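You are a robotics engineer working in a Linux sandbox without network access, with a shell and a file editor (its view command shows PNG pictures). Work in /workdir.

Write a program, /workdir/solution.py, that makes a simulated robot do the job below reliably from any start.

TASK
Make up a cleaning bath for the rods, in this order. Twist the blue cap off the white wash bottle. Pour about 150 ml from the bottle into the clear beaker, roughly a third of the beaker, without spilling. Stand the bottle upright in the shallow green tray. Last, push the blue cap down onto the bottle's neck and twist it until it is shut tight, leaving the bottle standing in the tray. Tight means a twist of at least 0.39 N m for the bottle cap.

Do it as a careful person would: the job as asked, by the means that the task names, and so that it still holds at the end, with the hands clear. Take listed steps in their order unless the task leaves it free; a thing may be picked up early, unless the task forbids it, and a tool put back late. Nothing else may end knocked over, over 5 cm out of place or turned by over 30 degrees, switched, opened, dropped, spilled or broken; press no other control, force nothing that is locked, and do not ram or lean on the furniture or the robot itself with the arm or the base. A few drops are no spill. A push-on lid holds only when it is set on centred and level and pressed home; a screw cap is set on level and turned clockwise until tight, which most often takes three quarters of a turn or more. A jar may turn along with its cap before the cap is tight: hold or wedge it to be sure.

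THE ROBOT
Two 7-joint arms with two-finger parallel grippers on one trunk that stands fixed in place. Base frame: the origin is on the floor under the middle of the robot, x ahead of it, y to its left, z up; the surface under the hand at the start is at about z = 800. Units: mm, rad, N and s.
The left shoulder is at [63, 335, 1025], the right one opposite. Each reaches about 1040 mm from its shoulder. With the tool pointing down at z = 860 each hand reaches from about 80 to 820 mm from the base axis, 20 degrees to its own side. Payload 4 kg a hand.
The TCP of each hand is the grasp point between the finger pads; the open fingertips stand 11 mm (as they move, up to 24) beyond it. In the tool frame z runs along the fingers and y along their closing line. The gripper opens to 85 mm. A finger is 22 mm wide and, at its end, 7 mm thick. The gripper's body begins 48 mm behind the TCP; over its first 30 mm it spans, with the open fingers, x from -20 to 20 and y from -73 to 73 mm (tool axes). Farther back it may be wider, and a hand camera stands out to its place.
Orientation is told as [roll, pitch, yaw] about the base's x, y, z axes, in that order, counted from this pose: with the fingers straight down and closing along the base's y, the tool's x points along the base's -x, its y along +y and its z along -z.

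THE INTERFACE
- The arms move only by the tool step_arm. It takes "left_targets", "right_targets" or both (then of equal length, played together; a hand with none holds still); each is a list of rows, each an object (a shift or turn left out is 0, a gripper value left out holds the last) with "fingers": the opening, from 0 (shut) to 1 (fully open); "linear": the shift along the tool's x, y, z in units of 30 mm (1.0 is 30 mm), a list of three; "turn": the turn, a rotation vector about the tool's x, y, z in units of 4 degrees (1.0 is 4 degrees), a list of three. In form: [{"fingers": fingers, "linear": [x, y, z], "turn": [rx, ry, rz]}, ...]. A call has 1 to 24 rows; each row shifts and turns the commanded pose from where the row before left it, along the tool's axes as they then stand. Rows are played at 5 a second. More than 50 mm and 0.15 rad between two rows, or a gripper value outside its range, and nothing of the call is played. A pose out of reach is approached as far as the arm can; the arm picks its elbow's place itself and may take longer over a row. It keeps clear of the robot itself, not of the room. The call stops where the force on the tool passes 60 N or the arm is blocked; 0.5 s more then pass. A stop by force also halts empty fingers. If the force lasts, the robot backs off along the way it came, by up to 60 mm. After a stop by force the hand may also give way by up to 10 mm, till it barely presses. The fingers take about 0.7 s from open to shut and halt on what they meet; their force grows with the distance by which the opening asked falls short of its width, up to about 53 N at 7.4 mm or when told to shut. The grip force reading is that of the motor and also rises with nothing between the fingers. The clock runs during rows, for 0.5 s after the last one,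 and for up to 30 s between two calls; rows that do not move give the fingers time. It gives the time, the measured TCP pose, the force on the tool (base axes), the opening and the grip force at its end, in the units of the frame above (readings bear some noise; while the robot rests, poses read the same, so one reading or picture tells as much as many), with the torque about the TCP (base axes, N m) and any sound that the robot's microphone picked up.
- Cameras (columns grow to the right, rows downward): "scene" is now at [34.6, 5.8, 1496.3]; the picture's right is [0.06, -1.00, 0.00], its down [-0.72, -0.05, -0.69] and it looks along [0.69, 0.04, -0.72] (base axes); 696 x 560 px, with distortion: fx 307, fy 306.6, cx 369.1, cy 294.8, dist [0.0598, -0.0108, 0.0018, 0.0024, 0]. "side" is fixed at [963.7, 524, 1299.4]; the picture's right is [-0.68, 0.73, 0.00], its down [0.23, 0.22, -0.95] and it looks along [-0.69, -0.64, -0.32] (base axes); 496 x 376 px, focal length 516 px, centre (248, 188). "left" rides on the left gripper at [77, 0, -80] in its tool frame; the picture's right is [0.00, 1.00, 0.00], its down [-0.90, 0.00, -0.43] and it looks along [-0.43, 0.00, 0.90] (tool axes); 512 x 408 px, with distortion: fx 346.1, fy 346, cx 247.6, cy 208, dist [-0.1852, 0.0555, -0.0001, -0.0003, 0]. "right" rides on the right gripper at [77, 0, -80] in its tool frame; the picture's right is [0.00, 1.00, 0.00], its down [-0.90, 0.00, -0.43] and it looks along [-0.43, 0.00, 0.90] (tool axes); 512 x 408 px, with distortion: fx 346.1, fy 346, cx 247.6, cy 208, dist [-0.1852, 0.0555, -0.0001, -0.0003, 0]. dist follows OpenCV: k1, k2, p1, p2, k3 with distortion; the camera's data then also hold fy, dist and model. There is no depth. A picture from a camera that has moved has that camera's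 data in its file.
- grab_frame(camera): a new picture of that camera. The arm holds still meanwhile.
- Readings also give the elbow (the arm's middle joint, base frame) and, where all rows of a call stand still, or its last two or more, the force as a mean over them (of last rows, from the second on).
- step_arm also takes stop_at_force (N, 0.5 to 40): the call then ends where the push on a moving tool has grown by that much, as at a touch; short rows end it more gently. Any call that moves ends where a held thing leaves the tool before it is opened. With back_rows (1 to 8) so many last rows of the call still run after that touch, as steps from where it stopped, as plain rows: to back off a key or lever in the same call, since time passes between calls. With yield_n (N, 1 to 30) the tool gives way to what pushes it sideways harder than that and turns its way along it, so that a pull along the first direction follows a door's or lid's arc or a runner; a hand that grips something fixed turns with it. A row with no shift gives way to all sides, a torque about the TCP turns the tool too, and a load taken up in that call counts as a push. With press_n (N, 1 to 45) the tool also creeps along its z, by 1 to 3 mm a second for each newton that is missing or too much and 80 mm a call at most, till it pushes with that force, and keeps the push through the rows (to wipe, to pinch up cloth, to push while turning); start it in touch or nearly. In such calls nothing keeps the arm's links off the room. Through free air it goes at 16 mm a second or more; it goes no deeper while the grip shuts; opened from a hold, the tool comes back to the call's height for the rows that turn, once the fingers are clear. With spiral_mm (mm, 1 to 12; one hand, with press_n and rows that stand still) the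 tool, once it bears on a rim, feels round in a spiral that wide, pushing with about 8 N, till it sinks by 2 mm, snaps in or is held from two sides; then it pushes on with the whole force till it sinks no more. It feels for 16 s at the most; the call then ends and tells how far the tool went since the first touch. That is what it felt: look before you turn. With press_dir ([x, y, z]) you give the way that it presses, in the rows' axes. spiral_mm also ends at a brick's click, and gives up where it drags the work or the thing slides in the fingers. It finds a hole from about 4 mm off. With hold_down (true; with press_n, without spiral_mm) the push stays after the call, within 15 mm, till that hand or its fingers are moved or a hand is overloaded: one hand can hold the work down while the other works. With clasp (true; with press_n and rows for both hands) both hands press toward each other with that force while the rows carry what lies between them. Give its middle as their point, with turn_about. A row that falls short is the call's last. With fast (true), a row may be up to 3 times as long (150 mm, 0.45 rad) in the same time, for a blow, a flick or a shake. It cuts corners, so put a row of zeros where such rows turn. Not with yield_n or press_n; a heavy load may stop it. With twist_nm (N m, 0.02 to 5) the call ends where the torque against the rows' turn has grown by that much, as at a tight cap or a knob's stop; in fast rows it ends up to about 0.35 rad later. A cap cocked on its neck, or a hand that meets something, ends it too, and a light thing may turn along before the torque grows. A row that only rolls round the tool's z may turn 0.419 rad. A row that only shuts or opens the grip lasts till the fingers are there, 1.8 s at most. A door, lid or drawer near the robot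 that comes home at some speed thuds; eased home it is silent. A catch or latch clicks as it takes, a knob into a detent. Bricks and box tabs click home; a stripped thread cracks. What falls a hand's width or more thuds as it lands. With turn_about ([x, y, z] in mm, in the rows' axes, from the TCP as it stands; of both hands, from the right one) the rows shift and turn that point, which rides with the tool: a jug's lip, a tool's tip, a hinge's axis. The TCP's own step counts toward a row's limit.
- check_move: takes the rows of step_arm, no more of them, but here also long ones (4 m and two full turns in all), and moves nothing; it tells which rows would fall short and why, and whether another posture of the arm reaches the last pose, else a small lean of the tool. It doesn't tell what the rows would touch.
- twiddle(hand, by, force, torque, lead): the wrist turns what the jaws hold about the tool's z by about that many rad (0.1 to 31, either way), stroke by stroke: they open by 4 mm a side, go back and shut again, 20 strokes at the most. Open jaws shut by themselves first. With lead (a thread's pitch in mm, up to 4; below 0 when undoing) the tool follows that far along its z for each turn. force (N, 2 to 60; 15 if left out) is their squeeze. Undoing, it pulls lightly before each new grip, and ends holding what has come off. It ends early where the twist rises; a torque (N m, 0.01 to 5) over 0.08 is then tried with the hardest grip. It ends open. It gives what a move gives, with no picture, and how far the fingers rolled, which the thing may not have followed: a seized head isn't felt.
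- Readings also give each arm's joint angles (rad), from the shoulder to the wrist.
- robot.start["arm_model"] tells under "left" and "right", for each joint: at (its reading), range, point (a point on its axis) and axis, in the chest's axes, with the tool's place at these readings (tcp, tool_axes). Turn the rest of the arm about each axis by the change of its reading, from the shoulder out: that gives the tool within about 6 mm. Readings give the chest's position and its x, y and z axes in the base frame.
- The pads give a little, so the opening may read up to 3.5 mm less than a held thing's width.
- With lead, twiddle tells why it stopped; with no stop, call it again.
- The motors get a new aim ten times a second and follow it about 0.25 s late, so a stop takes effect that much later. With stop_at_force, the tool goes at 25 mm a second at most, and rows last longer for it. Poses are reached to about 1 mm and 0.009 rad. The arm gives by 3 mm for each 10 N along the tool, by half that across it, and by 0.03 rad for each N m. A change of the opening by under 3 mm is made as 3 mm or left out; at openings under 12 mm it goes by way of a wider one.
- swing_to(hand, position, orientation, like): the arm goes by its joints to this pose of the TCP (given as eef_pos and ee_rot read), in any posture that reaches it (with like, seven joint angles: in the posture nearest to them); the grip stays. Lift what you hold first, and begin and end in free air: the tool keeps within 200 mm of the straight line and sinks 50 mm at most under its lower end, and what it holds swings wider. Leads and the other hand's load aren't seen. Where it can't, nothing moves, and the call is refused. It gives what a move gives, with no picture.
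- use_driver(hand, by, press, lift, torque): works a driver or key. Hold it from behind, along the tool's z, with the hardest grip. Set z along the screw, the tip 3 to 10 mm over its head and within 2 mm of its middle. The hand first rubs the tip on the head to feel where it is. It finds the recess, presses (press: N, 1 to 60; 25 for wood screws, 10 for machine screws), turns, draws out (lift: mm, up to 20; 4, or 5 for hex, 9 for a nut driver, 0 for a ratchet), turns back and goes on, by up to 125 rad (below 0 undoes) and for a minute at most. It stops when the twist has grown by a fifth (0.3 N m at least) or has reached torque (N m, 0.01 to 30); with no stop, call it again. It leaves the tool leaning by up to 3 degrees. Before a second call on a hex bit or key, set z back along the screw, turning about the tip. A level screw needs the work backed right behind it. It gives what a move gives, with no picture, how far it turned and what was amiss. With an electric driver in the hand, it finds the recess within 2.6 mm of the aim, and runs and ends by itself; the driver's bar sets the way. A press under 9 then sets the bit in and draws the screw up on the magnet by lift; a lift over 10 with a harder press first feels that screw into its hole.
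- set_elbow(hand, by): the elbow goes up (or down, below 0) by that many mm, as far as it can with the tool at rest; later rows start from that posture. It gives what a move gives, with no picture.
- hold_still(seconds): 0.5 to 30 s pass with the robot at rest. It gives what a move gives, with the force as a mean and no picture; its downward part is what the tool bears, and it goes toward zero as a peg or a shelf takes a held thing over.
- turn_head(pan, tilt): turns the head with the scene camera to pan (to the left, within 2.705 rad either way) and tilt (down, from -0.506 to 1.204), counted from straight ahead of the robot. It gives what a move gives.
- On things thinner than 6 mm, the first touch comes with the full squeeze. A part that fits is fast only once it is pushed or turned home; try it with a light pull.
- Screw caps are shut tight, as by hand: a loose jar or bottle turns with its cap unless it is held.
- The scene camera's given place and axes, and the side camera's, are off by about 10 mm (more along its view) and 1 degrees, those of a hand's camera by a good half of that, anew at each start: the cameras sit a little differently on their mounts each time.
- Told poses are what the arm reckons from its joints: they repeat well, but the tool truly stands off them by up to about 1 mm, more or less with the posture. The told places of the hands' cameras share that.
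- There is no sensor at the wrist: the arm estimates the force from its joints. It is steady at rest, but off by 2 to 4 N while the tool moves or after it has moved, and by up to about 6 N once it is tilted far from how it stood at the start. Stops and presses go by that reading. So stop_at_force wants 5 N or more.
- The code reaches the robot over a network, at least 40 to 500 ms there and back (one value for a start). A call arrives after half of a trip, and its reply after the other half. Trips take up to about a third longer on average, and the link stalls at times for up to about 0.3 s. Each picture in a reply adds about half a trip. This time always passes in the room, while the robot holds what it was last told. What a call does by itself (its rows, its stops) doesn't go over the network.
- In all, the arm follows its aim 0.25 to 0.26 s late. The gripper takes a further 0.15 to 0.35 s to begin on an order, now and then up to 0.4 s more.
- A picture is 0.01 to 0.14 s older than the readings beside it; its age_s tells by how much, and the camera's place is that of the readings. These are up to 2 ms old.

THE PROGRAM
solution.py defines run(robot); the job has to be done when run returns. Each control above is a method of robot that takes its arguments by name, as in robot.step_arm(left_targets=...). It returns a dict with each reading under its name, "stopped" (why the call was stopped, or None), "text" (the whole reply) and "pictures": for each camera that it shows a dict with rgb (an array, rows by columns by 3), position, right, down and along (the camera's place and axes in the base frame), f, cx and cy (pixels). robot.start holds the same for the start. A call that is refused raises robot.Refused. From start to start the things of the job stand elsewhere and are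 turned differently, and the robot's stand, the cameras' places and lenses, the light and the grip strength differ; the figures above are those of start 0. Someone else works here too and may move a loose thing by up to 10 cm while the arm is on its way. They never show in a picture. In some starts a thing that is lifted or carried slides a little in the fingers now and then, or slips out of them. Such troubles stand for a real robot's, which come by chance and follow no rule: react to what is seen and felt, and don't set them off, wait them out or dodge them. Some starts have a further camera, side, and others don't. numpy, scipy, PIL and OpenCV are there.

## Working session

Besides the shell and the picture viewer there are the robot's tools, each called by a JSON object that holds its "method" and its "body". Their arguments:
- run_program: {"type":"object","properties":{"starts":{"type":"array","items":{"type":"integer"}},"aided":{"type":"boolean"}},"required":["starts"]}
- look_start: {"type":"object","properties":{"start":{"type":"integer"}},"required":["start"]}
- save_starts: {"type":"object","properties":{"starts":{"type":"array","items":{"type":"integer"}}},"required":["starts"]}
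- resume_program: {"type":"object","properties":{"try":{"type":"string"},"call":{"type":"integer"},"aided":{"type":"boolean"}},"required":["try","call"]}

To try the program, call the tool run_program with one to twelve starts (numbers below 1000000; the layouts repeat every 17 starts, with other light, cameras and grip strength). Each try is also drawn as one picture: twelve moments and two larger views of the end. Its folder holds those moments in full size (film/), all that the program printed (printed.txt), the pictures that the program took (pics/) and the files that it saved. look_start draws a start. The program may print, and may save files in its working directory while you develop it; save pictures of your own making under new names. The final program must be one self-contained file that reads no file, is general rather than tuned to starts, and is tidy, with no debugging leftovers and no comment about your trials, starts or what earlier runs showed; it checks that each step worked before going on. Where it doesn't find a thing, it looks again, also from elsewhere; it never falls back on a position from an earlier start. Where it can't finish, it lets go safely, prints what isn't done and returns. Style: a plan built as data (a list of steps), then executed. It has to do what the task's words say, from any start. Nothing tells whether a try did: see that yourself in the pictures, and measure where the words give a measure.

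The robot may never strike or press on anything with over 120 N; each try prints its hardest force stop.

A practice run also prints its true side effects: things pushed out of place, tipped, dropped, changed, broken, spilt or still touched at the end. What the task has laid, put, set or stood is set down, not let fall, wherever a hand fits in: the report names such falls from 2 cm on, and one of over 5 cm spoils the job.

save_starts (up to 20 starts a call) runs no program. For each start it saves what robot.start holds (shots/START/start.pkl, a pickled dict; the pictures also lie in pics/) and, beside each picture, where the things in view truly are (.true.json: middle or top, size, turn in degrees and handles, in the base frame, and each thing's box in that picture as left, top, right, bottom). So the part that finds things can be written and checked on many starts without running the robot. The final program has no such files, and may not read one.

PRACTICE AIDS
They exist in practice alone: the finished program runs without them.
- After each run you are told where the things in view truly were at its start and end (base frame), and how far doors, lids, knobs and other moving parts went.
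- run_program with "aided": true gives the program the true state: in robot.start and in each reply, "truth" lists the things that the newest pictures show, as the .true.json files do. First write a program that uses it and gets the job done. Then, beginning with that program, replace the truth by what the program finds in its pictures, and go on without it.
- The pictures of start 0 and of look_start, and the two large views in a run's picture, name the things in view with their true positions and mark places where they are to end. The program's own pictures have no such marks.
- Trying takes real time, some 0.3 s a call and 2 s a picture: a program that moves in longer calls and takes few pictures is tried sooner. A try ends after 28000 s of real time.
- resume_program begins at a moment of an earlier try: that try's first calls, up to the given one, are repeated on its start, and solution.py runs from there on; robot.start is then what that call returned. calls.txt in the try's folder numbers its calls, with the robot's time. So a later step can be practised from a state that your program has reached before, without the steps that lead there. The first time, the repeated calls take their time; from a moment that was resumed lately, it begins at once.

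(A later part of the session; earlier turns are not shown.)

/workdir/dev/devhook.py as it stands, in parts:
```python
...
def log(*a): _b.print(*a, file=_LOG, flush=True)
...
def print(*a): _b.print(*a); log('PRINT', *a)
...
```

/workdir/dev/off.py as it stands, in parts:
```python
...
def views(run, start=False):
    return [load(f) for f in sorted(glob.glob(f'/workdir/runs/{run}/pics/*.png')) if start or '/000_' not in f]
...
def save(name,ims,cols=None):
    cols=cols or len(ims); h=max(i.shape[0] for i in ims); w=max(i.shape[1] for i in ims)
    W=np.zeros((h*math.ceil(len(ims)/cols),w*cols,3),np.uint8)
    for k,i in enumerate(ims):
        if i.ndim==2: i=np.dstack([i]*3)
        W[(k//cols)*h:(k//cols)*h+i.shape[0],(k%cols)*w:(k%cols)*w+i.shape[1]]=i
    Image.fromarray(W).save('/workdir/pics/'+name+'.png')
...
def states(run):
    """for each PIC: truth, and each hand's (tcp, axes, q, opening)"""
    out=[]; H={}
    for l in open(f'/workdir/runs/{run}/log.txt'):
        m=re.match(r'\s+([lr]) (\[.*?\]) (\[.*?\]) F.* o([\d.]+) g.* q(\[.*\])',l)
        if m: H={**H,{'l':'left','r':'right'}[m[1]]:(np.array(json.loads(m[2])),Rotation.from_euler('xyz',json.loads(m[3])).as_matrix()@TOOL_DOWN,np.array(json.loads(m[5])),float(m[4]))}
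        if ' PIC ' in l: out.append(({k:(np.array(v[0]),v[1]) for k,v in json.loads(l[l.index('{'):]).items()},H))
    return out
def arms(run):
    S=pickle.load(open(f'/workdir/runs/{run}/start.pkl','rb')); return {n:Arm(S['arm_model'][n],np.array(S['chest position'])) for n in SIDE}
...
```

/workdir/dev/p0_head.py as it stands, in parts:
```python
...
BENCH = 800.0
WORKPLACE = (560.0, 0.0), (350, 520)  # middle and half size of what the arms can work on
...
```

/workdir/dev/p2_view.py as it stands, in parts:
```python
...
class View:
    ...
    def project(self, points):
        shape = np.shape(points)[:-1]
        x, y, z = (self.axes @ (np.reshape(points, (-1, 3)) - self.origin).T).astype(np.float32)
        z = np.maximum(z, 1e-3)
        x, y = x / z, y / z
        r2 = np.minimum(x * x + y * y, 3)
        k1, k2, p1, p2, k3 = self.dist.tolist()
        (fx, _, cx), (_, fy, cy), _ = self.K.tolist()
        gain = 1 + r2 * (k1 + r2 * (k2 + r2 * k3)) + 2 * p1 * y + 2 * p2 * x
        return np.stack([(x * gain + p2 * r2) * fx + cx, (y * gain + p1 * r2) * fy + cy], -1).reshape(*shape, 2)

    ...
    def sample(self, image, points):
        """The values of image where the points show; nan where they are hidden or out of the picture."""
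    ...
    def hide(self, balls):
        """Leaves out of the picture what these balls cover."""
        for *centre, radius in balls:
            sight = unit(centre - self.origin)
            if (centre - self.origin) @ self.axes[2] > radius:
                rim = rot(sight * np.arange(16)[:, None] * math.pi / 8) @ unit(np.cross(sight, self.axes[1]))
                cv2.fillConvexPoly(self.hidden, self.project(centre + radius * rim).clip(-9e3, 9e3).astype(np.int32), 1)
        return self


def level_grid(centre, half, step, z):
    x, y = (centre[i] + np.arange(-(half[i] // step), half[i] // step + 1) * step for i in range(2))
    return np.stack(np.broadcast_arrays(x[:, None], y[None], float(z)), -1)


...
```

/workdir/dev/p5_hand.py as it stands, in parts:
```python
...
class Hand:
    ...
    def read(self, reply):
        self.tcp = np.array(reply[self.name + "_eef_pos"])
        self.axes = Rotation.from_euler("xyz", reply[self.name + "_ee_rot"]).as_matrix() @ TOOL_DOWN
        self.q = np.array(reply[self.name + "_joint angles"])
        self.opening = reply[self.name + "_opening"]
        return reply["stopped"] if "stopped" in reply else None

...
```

```bash
cd /workdir; for r in 026_start50 029_start50; do echo $r; awk '/^4[0-9] /,/^50 /' runs/$r/log.txt | head -24 | cut -c1-190; done; ls runs/029_start50
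```

```text
026_start50
40 PIC 20 right {"bottle": [[540.0, -10.0, 928.0], 0], "beaker": [[626.0, 108.0, 855.0], 0], "cap": [[540.0, -10.0, 1018.0], 0], "tray": [[530.0, -162.0, 808.0], 0]}
41 PIC 21 left {"bottle": [[540.0, -10.0, 928.0], 0], "beaker": [[626.0, 108.0, 855.0], 0], "cap": [[540.0, -10.0, 1018.0], 0], "tray": [[530.0, -162.0, 808.0], 0]}
   NOTE slide [0. 0. 0.] 0.9
   NOTE slide [2. 0. 0.] 0.84
42 step_arm 113.5 {'left_targets': 16, 'stop_at_force': 6} STOP stopped in row 12 (left hand): the force on the tool changed by as much as was asked; the    
      l [541.8, -9.0, 895.0] [-0.004, -1.134, 0.527] F[-2.7, -2.1, -3.8] Tz-0.01 o72.8 g64.3 q[1.19, 0.94, 0.15, 1.53, 1.16, 1.18, 0.74]
43 step_arm 115.6 {'left_targets': 3}    
      l [541.9, -8.9, 895.0] [-0.002, -1.134, 0.527] F[-2.5, -2.1, -0.3] Tz-0.07 o85.1 g0.1 q[1.19, 0.94, 0.15, 1.53, 1.16, 1.18, 0.74]
44 PIC 22 left {"bottle": [[540.0, -10.0, 894.0], 0], "beaker": [[626.0, 108.0, 855.0], 0], "cap": [[540.0, -10.0, 983.0], 0], "tray": [[530.0, -162.0, 808.0], 0]}
   NOTE see bottle [539.48 -10.34 800.  ] 0.87
45 step_arm 117.5 {'left_targets': 1}    
      l [540.7, -10.1, 895.2] [-0.004, -1.134, 0.527] F[-2.3, -1.8, -0.6] Tz-0.13 o85.1 g0.1 q[1.2, 0.94, 0.15, 1.53, 1.16, 1.18, 0.74]
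46 step_arm 119.7 {'left_targets': 3}    
      l [540.7, -9.6, 895.1] [-0.007, -1.135, 0.531] F[-2.9, -2.2, -0.6] Tz-0.14 o72.8 g64.3 q[1.2, 0.94, 0.15, 1.53, 1.16, 1.18, 0.74]
47 step_arm 121.7 {'right_targets': 3}    
      r [568.6, -375.9, 1203.4] [0.005, -0.658, 1.047] F[0.7, 1.9, 2.4] Tz-0.19 o59.2 g0.1 q[-0.13, 0.39, 0.58, 1.12, -0.88, 1.74, -1.55]
   NOTE steer [539.48 -10.34 991.    -3.09   1.57   0.  ] [1.04]
48 step_arm 125.6 {'right_targets': 14}    
      r [538.9, -9.1, 1055.1] [0.004, -0.003, 2.096] F[2.6, 1.2, 1.6] Tz-0.01 o59.2 g0.1 q[0.74, 0.68, 0.36, 0.87, -0.23, 1.62, -1.51]
49 PIC 23 right {"bottle": [[541.0, -10.0, 894.0], 0], "beaker": [[626.0, 108.0, 855.0], 0], "cap": [[541.0, -10.0, 983.0], 0], "tray": [[530.0, -162.0, 808.0], 0]}
   NOTE see cap [539.56  -8.47 991.  ] 0.84
50 step_arm 127.8 {'right_targets': 2}    
029_start50
40 PIC 20 right {"bottle": [[540.0, -10.0, 927.0], 0], "beaker": [[626.0, 108.0, 855.0], 0], "cap": [[541.0, -10.0, 1017.0], 0], "tray": [[530.0, -162.0, 808.0], 0]}
41 PIC 21 left {"bottle": [[540.0, -10.0, 927.0], 0], "beaker": [[626.0, 108.0, 855.0], 0], "cap": [[541.0, -10.0, 1017.0], 0], "tray": [[530.0, -162.0, 808.0], 0]}
   NOTE slide [0.   0.   0.02] 0.86
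   NOTE slide [0.   0.   0.02] 0.9
42 step_arm 113.5 {'left_targets': 16, 'stop_at_force': 6} STOP stopped in row 12 (left hand): the force on the tool changed by as much as was asked; the    
      l [542.2, -8.4, 896.0] [-0.002, -1.138, 0.782] F[-2.3, -1.8, -4.0] Tz-0.2 o71.9 g64.5 q[1.07, 1.06, -0.02, 1.22, 1.08, 1.51, 0.81]
43 step_arm 115.6 {'left_targets': 3}    
      l [542.2, -8.3, 895.9] [-0.002, -1.136, 0.782] F[-2.6, -1.9, -0.8] Tz-0.2 o85.1 g0.0 q[1.07, 1.06, -0.02, 1.22, 1.08, 1.51, 0.81]
44 PIC 22 left {"bottle": [[540.0, -10.0, 894.0], 0], "beaker": [[626.0, 108.0, 855.0], 0], "cap": [[540.0, -10.0, 983.0], 0], "tray": [[530.0, -162.0, 808.0], 0]}
   NOTE see bottle [540.4  -10.86 800.  ] 0.87
45 step_arm 117.6 {'left_targets': 1}    
      l [541.4, -10.0, 895.1] [0.01, -1.131, 0.778] F[-2.9, -2.0, -0.5] Tz-0.23 o85.1 g0.1 q[1.07, 1.07, -0.03, 1.2, 1.07, 1.52, 0.82]
46 step_arm 120.2 {'left_targets': 3}    
      l [541.7, -10.0, 895.4] [0.007, -1.131, 0.78] F[-5.0, -2.8, -0.8] Tz-0.17 o71.9 g64.3 q[1.07, 1.06, -0.03, 1.2, 1.07, 1.52, 0.82]
47 step_arm 122.4 {'right_targets': 3}    
      r [633.8, -263.9, 1130.4] [0.0, -0.567, 1.049] F[0.7, 1.9, 0.7] Tz-0.1 o59.2 g0.1 q[0.17, 0.48, 0.58, 1.18, -0.82, 1.48, -1.7]
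   NOTE steer [540.4  -10.86 991.    -3.09   1.57   0.  ] [0.95]
48 step_arm 126.2 {'right_targets': 13}    
      r [540.2, -11.0, 1052.4] [0.003, 0.003, 2.094] F[0.3, 0.4, 0.0] Tz0.02 o59.2 g0.1 q[0.77, 0.69, 0.44, 0.88, -0.27, 1.62, -1.48]
49 PIC 23 right {"bottle": [[541.0, -10.0, 894.0], 0], "beaker": [[560.0, 101.0, 855.0], 0], "cap": [[541.0, -10.0, 983.0], 0], "tray": [[530.0, -162.0, 808.0], 0]}
   NOTE see cap [540.93  -9.18 991.  ] 0.84
50 step_arm 128.4 {'right_targets': 2}    
calls.txt
film
film.png
log.txt
pics
printed.txt
room.pkl
solution.py
start.pkl
```

```bash
cd /workdir; ./pic 029_start50 3 1.0 20 21 22 23 25 26
```

```text
(no output)
```

View /workdir/runs/029_start50/film.png

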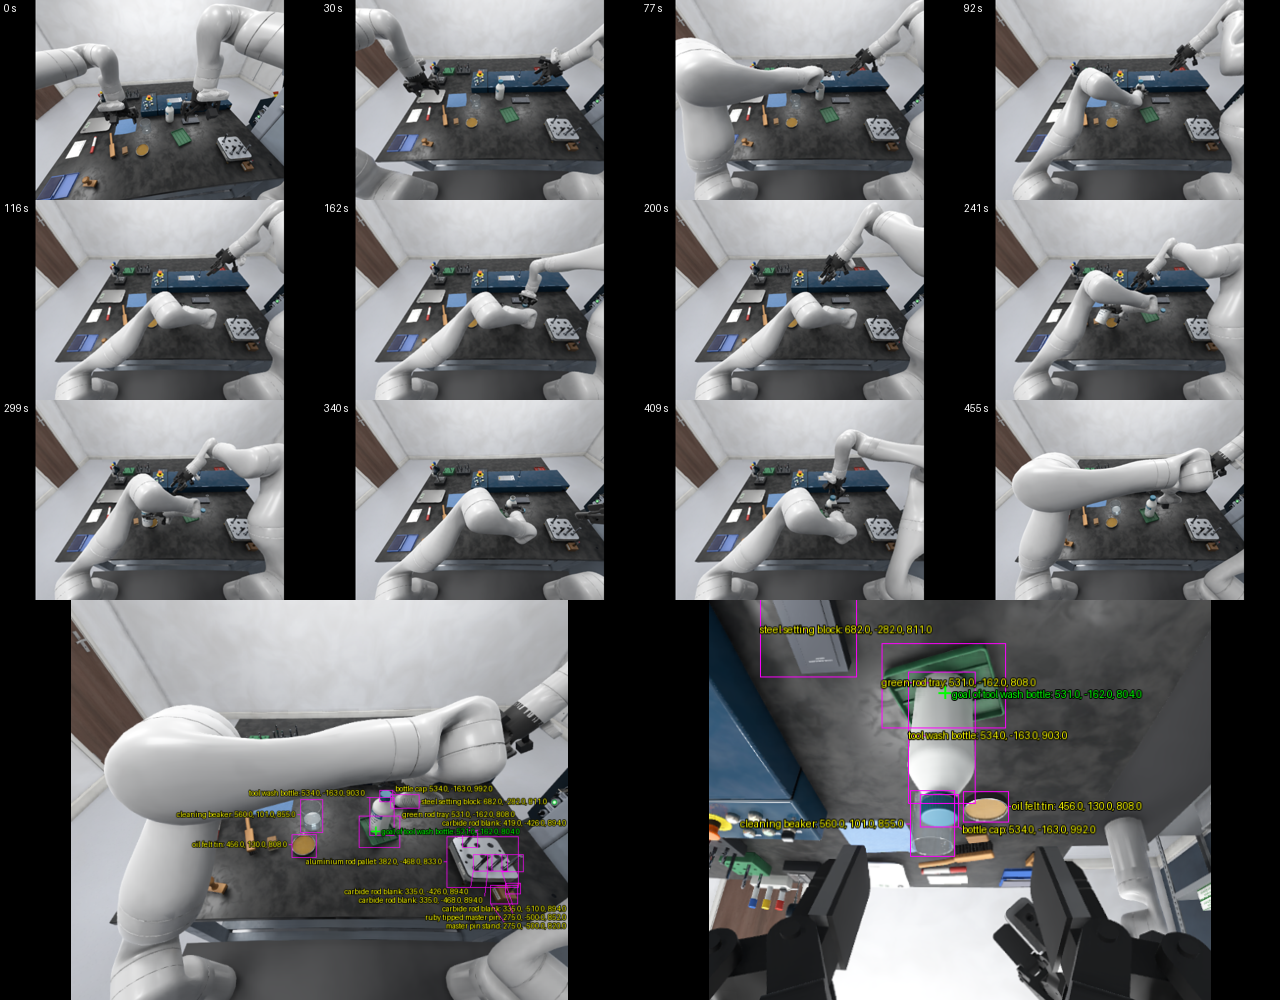

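```bash
cd /workdir/dev; cat > t_nan.py <<'E'
exec(open('off.py').read())
note=lambda *a:None
run=sys.argv[1]
V=views(run)[:9]; A=arms(run); ims=[]
for v,(T,H) in zip(V,states(run)):
    balls=np.concatenate([A[m].balls(H[m][2][None])[0] for m in H])
    v.hide(balls); g=v.sample(v.light, level_grid(*WORKPLACE, 20, BENCH))
    print(v.camera, v.hidden.mean().round(2), np.isfinite(g).mean().round(2))
    im=v.rgb.copy(); im[v.hidden>0]=(im[v.hidden>0]*0.6+[100,0,0]).astype(np.uint8); ims.append(cv2.resize(im,(400,320)))
save('m',ims,5)
E
python3 t_nan.py 029_start50
```

```text
left 0.11 0.66
right 0.11 0.66
left 0.11 0.49
right 0.12 0.53
left 0.12 0.36
right 0.12 0.35
left 0.12 0.31
right 0.12 0.29
scene 0.18 0.99
```

View /workdir/pics/m.png

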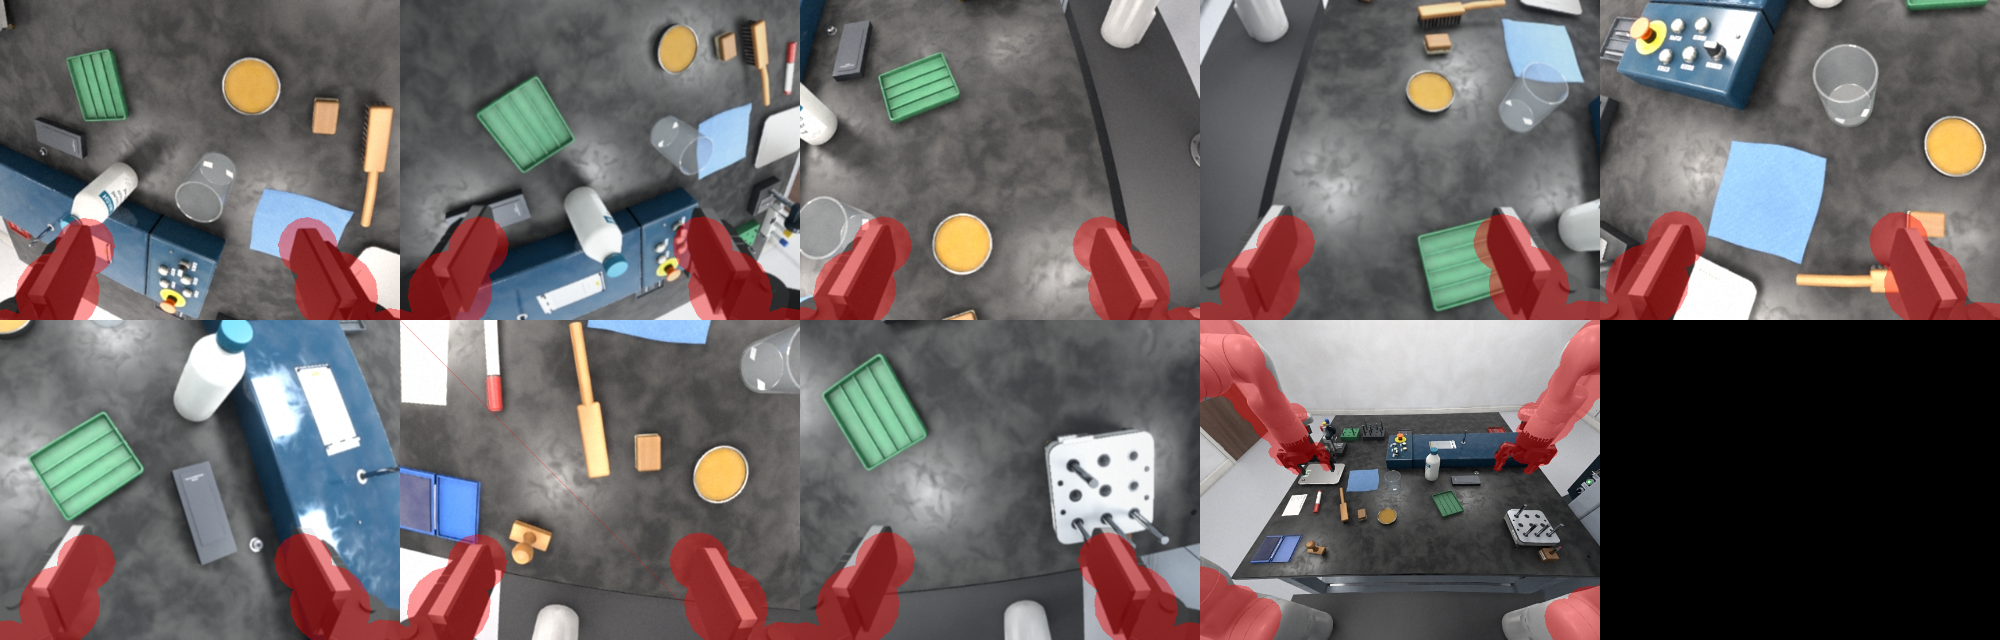

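```bash
cd /workdir/dev; python3 - <<'E'
s=open('p2_view.py').read()
s=s.replace("z = np.maximum(z, 1e-3)\n","z = np.maximum(z, 0.2 * np.hypot(x, y) + 1e-3)\n")
s=s.replace(".clip(-9e3, 9e3).astype(np.int32)",".astype(np.int32)")
open('p2_view.py','w').write(s)
E
python3 t_nan.py 029_start50; python3 - <<'E'
import glob,re,os
for f in sorted(glob.glob('/workdir/runs/029*/log.txt')):
    t=open(f).read()
    lo={}
    for m in re.finditer(r'NOTE (find \w+|see \w+|beaker) \[.*\] ([\d.]+)',t): lo[m[1]]=min(lo.get(m[1],9),float(m[2]))
    cm=[(float(a),float(b)) for a,b in re.findall(r'cap and mouth \[.*?\] ([\d.]+) \[.*?\] ([\d.]+)',t)]
    print(f.split('/')[3],lo,min(min(c) for c in cm),re.findall(r'twiddled .* ([\d.]+)',t),re.findall(r'NOTE pour (8[\d.]+ \S+)',t)[-5:],'REF',t.count('REFUSED'))
E
```

```text
left 0.11 0.66
right 0.11 0.66
left 0.11 0.49
right 0.12 0.53
left 0.12 0.36
right 0.12 0.35
left 0.12 0.31
right 0.12 0.29
scene 0.18 0.99
029_start10203 {'find bottle': 0.81, 'find beaker': 0.67, 'find tray': 0.57, 'see bottle': 0.73, 'see cap': 0.74, 'beaker': 0.59, 'find cap': 0.78} 0.78 ['4.38'] ['80.0 22.39', '83.0 71.25', '85.36 126.22', '86.08 146.57', '86.08 144.54'] REF 0
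029_start13604 {'find bottle': 0.8, 'find beaker': 0.68, 'find tray': 0.65, 'see bottle': 0.44, 'see cap': 0.77, 'beaker': 0.6, 'find cap': 0.77} 0.85 ['4.64'] ['83.0 36.64', '86.0 93.64', '87.69 128.25', '88.34 156.75', '88.34 156.75'] REF 0
029_start17005 {'find bottle': 0.86, 'find beaker': 0.74, 'find tray': 0.73, 'see bottle': 0.58, 'see cap': 0.77, 'beaker': 0.63, 'find cap': 0.74} 0.82 ['4.41'] ['80.0 32.57', '83.0 83.47', '85.0 124.18', '85.77 150.65', '85.77 152.68'] REF 0
029_start20406 {'find bottle': 0.91, 'find beaker': 0.89, 'find tray': 0.65, 'see bottle': 0.76, 'see cap': 0.59, 'beaker': 0.86, 'find cap': 0.76} 0.86 ['4.38'] ['80.0 36.64', '83.0 95.68', '84.63 144.54', '84.63 142.5'] REF 0
029_start23807 {'find bottle': 0.87, 'find beaker': 0.8, 'find tray': 0.65, 'see bottle': 0.71, 'see cap': 0.67, 'beaker': 0.83, 'find cap': 0.75} 0.82 ['4.38'] ['80.0 30.54', '83.0 81.43', '85.06 122.15', '85.89 154.72', '85.89 160.82'] REF 0
029_start27208 {'find bottle': 0.91, 'find beaker': 0.9, 'find tray': 0.66, 'see bottle': 0.83, 'see cap': 0.76, 'beaker': 0.86, 'find cap': 0.78} 0.83 ['6.61'] ['80.0 28.5', '83.0 81.43', '85.06 134.36', '85.53 152.68', '85.53 156.75'] REF 0
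029_start30609 {'find bottle': 0.83, 'find beaker': 0.61, 'find tray': 0.71, 'see bottle': 0.74, 'see cap': 0.63, 'beaker': 0.64, 'find cap': 0.73} 0.77 ['4.39'] ['80.0 28.5', '83.0 85.5', '84.93 128.25', '85.59 154.72', '85.59 160.82'] REF 0
029_start3401 {'find bottle': 0.88, 'find beaker': 0.69, 'find tray': 0.63, 'see bottle': 0.8, 'see cap': 0.66, 'beaker': 0.67, 'find cap': 0.79} 0.81 ['4.37'] ['80.0 28.5', '83.0 83.47', '85.0 122.15', '85.83 144.54', '85.83 152.68'] REF 0
029_start34010 {'find bottle': 0.9, 'find beaker': 0.85, 'find tray': 0.72, 'see bottle': 0.72, 'see cap': 0.74, 'beaker': 0.91, 'find cap': 0.78} 0.83 ['4.24'] ['80.0 22.39', '83.0 79.39', '85.12 126.22', '85.83 154.72', '85.83 158.79'] REF 0
029_start50 {'find bottle': 0.79, 'find beaker': 0.51, 'find tray': 0.56, 'see bottle': 0.85, 'see cap': 0.76, 'beaker': 0.69, 'find cap': 0.73} 0.87 ['4.41'] ['80.0 34.61', '83.0 93.64', '84.69 138.43', '85.04 154.72', '85.04 154.72'] REF 1
029_start6802 {'find bottle': 0.88, 'find beaker': 0.8, 'find tray': 0.8, 'see bottle': 0.8, 'see cap': 0.62, 'beaker': 0.85, 'find cap': 0.77} 0.85 ['4.35'] ['80.0 22.39', '83.0 71.25', '85.36 120.11', '86.26 154.72', '86.26 156.75'] REF 0
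029_start777001 {'find bottle': 0.77, 'find beaker': 0.61, 'find tray': 0.64, 'see bottle': 0.89, 'see cap': 0.6, 'beaker': 0.62, 'find cap': 0.76} 0.83 ['4.37'] ['80.0 22.39', '83.0 77.36', '85.18 126.22', '85.89 152.68', '85.89 150.65'] REF 1
```

```bash
cd /workdir; W=170 ./lg 029_start13604 | sed -n '6,200p' | grep -v "plan \|find " | cut -c1-110; grep -n "NOTE slide" runs/029_start13604/log.txt | awk 'NR%2==0' | cut -c1-50 | paste -sd' ' | sed 's/ *NOTE slide//g; s/  */ /g' | cut -c1-1500; W=170 ./lg 029_start27208 | tail -16; grep -A6 "twiddle.*'by': 10" runs/029_start27208/log.txt | cut -c1-260
```

```text
 see bottle [648.13 -80.96 800. ] 0.81
 see bottle [648.19 -81.45 800. ] 0.81
 by way of rest
45 step_arm 105.7  STOP stopped in row 11 (right hand): the force on the tool changed by as much as was asked;
 see bottle [540.29 -38.78 800. ] 0.88
 see cap [540.21 -39.59 991. ] 0.83
 see cap [540.16 -40.09 991. ] 0.77
58 twiddle 168.2 {'hand': 'left', 'by': -12.0, 'force': 50, 'lead': -4.0} STOP it has come off its thread and 
 cap and mouth [540.52 -39.76 988. ] 0.92 [-2.52 0.49 4.77 0. ] 0.85
63 step_arm 179.8  STOP stopped in row 7 (left hand): the force on the tool changed by as much as was asked; t
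PRINT Setback in 'pour 150 ml into the beaker': the bottle has slid in the fingers
79 step_arm 196.2  STOP stopped in row 3 (right hand): the force on the tool changed by as much as was asked; 
80 step_arm 197.7  STOP stopped in row 4 (right hand): the force on the tool changed by as much as was asked; 
 see bottle [611.65 45.3 800. ] 0.44
 beaker [547.65 141.08 800. ] 0.6
 pour 83.0 36.64 0.0
 pour 86.0 93.64 96.64
 pour 87.69 128.25 127.46
 pour 88.34 156.75 141.3
 pour 88.34 156.75 156.75
PRINT Setback in 'stand the bottle in the tray': the bottle has slid in the fingers
187 step_arm 306.7  STOP stopped in row 10 (right hand): the force on the tool changed by as much as was asked
188 step_arm 308.0  STOP stopped in row 4 (right hand): the force on the tool changed by as much as was asked;
 see bottle [ 447.11 -153.17 800. ] 0.84
208 step_arm 327.7  STOP stopped in row 8 (right hand): the force on the tool changed by as much as was asked;
 see bottle [ 300.89 -157.9 809. ] 0.83
 loose cap [420.3 48.44 800. ] None 0.77 False
 cap and mouth [ 300.66 -158.58 997. ] 0.86 [-0.16 0.45 10.96 0. ] 0.86
229 step_arm 356.7  STOP stopped in row 7 (left hand): the force on the tool changed by as much as was asked; 
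 height 5.32
 height 5.21
 height 3.31
 turned [ 0.6 0.45 10.19] 0.0 3.14 False
 see cap [ 301.52 -157.7 1001. ] 0.82
 see cap [ 301.75 -157.42 1001. ] 0.77
241 twiddle 388.8 {'hand': 'left', 'by': 10.0, 'force': 30, 'torque': 0.6, 'lead': 4.0} STOP the twist at the 
 twiddled the twist at the wrist rose to the torque asked for 4.64
 see cap [ 301.28 -158.18 1000. ] 0.81
 end [ 301.57 -158.34 809. ] [ 297.37 -150.86 809. ]
PRINT Done, with about 157 ml in the beaker.
cpu 55.895875385
75: [0. 1. 0.] 0.89 81: [0. 1. 0.] 0.99 87: [0. 0. 0.] 0.97 145: [0. 0. 0.] 0.97 151: [2. 1. 0.] 0.95 157: [-33. -10. 0.16] -0.22 185: [-2. 0. 0.] 0.86 191: [-2. 0. 0.] 0.88 197: [-2. 0. 0.] 0.86 216: [-4. -1. -0.04] 0.57 225: [-7. -2. -0.06] 0.75 234: [-6. -2. -0.06] 0.8 243: [-5. -2. -0.06] 0.82 252: [-4. -2. -0.06] 0.81 261: [-6. -2. -0.06] 0.89 270: [-8. -2. -0.06] 0.91 279: [-8. -2. -0.06] 0.94 288: [-8. -2. -0.06] 0.95 297: [-8. -2. -0.06] 0.92 306: [-8. -2. -0.06] 0.88 315: [-8. -2. -0.06] 0.79 324: [-7. -2. -0.06] 0.74 333: [-6. -2. -0.06] 0.71 344: [-11. -3. -0.1] 0.53 357: [-10. -4. -0.1] 0.31 363: [-10. -3. -0.1] 0.96 369: [-10. -3. -0.12] 0.96 382: [-10. -3. -0.12] 0.0 388: [-10. -5. -0.12] -0.02 394: [-10. -5. -0.12] 0.0 419: [2. 0. 0.] 0.98 425: [ 2. -1. 0.] 0.98 431: [ 2. -1. 0.] 0.98
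 cap and mouth [467.77 152.29 997. ] 0.87 [-0.36 -0.78 10.23 -0.01] 0.83
158 step_arm 260.1  STOP stopped in row 7 (left hand): the force on the tool changed by as much as was asked; the c 
 height 7.14
 height 7.04
 height -3.01
 turned [ 2.32 -0.78 13.23] -0.01 3.14 False
 see cap [ 467.8 153.84 1001. ] 0.76
 see cap [ 467.54 154.71 1001. ] 0.78
171 twiddle 309.6 {'hand': 'left', 'by': 10.0, 'force': 30, 'torque': 0.6, 'lead': 4.0} STOP the twist at the wrist rose to the torque asked for 3.473 
 twiddled the twist at the wrist rose to the torque asked for 6.61
 see cap [ 467.77 153.32 1000. ] 0.86
 find bottle [468.58 152.51 809. ] 0.91
 find tray [465.85 153.32 809. ] 0.81
 end [468.58 152.51 809. ] [465.85 153.32 809. ]
PRINT Done, with about 155 ml in the beaker.
cpu 43.905729955
171 twiddle 309.6 {'hand': 'left', 'by': 10.0, 'force': 30, 'torque': 0.6, 'lead': 4.0} STOP the twist at the wrist rose to the torque asked for  3.473 
      l [468.5, 153.4, 1003.1] [0.003, 0.009, 2.058] F[0.9, 0.6, 1.3] Tz0.06 o55.4 g0.1 q[0.06, 0.4, -0.5, 1.54, 0.19, 1.24, 0.5]
   NOTE twiddled the twist at the wrist rose to the torque asked for 6.61
172 step_arm 311.1 {'left_targets': 3}    
      l [468.4, 153.4, 1003.1] [0.003, 0.009, 2.058] F[0.9, 0.8, 1.0] Tz0.06 o60.1 g0.1 q[0.06, 0.4, -0.5, 1.54, 0.19, 1.24, 0.5]
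173 step_arm 312.9 {'left_targets': 6}    
      l [468.2, 153.8, 1062.2] [-0.002, 0.002, 2.056] F[-0.6, 0.6, 0.4] Tz-0.07 o60.1 g0.0 q[0.07, 0.37, -0.5, 1.4, 0.18, 1.42, 0.52]
```

```bash
cd /workdir/dev; cat > build.sh <<'E'
#!/bin/bash
cd /workdir/dev
if [ -n "$1" ]; then cat p[0-9]_*.py "$@" > ../solution.py; else cat p[0-9]_*.py | grep -v '^ *note(' > ../solution.py; fi
python3 -m pyflakes ../solution.py 2>/dev/null; python3 -c "import ast;ast.parse(open('/workdir/solution.py').read())"; wc -l ../solution.py
E
./build.sh; grep -n "note" ../solution.py; awk 'length>120' ../solution.py | wc -l; awk 'length>120{print length": "$0}' ../solution.py | cut -c1-60 | head -60; ./build.sh devhook.py
```

```text
1589 ../solution.py
17
121:                 + [(*HELD_MOUTH - 180 * HELD_AXIS + rot
121:         self.pale = self.light - 2 * np.maximum(self.bl
125:     return np.array([(height, radius, middle + t * part
133: LOOSE_CAP = [(blue_edge, np.r_[ring(CAP_H / 2, CAP_R, 1
133: POSTURES = np.array([(0.4, 0.5, out, 1.5, wrist, 1.0, r
132: FROM_ABOVE = [(slope * DEG, distance) for slope, distan
124:         for thing, distance in [(thing, radius + 105) f
128:         self.pose, self.cost, self.legs = stops[:, -1],
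138:         ends = np.c_[(heading(self.pose[:, 3]) * 9).rou
122:     return routes.follow("reach", [backed(grip, STAND_O
126:     """With the bottle into the tray and the empty hand
130:                 self.read(self.robot.swing_to(hand=self
125:             off = np.linalg.norm(part[:, :3] - self.tcp
121:         self.slide = find_slide(self.snap(holder.name),
123:         """Lays the held cap on a free spot near the bo
134:                 turned_along = self.turn_over(foot, yaw
121:             self.bear([pour_pose(place, yaw, sense, til
1657 ../solution.py
```

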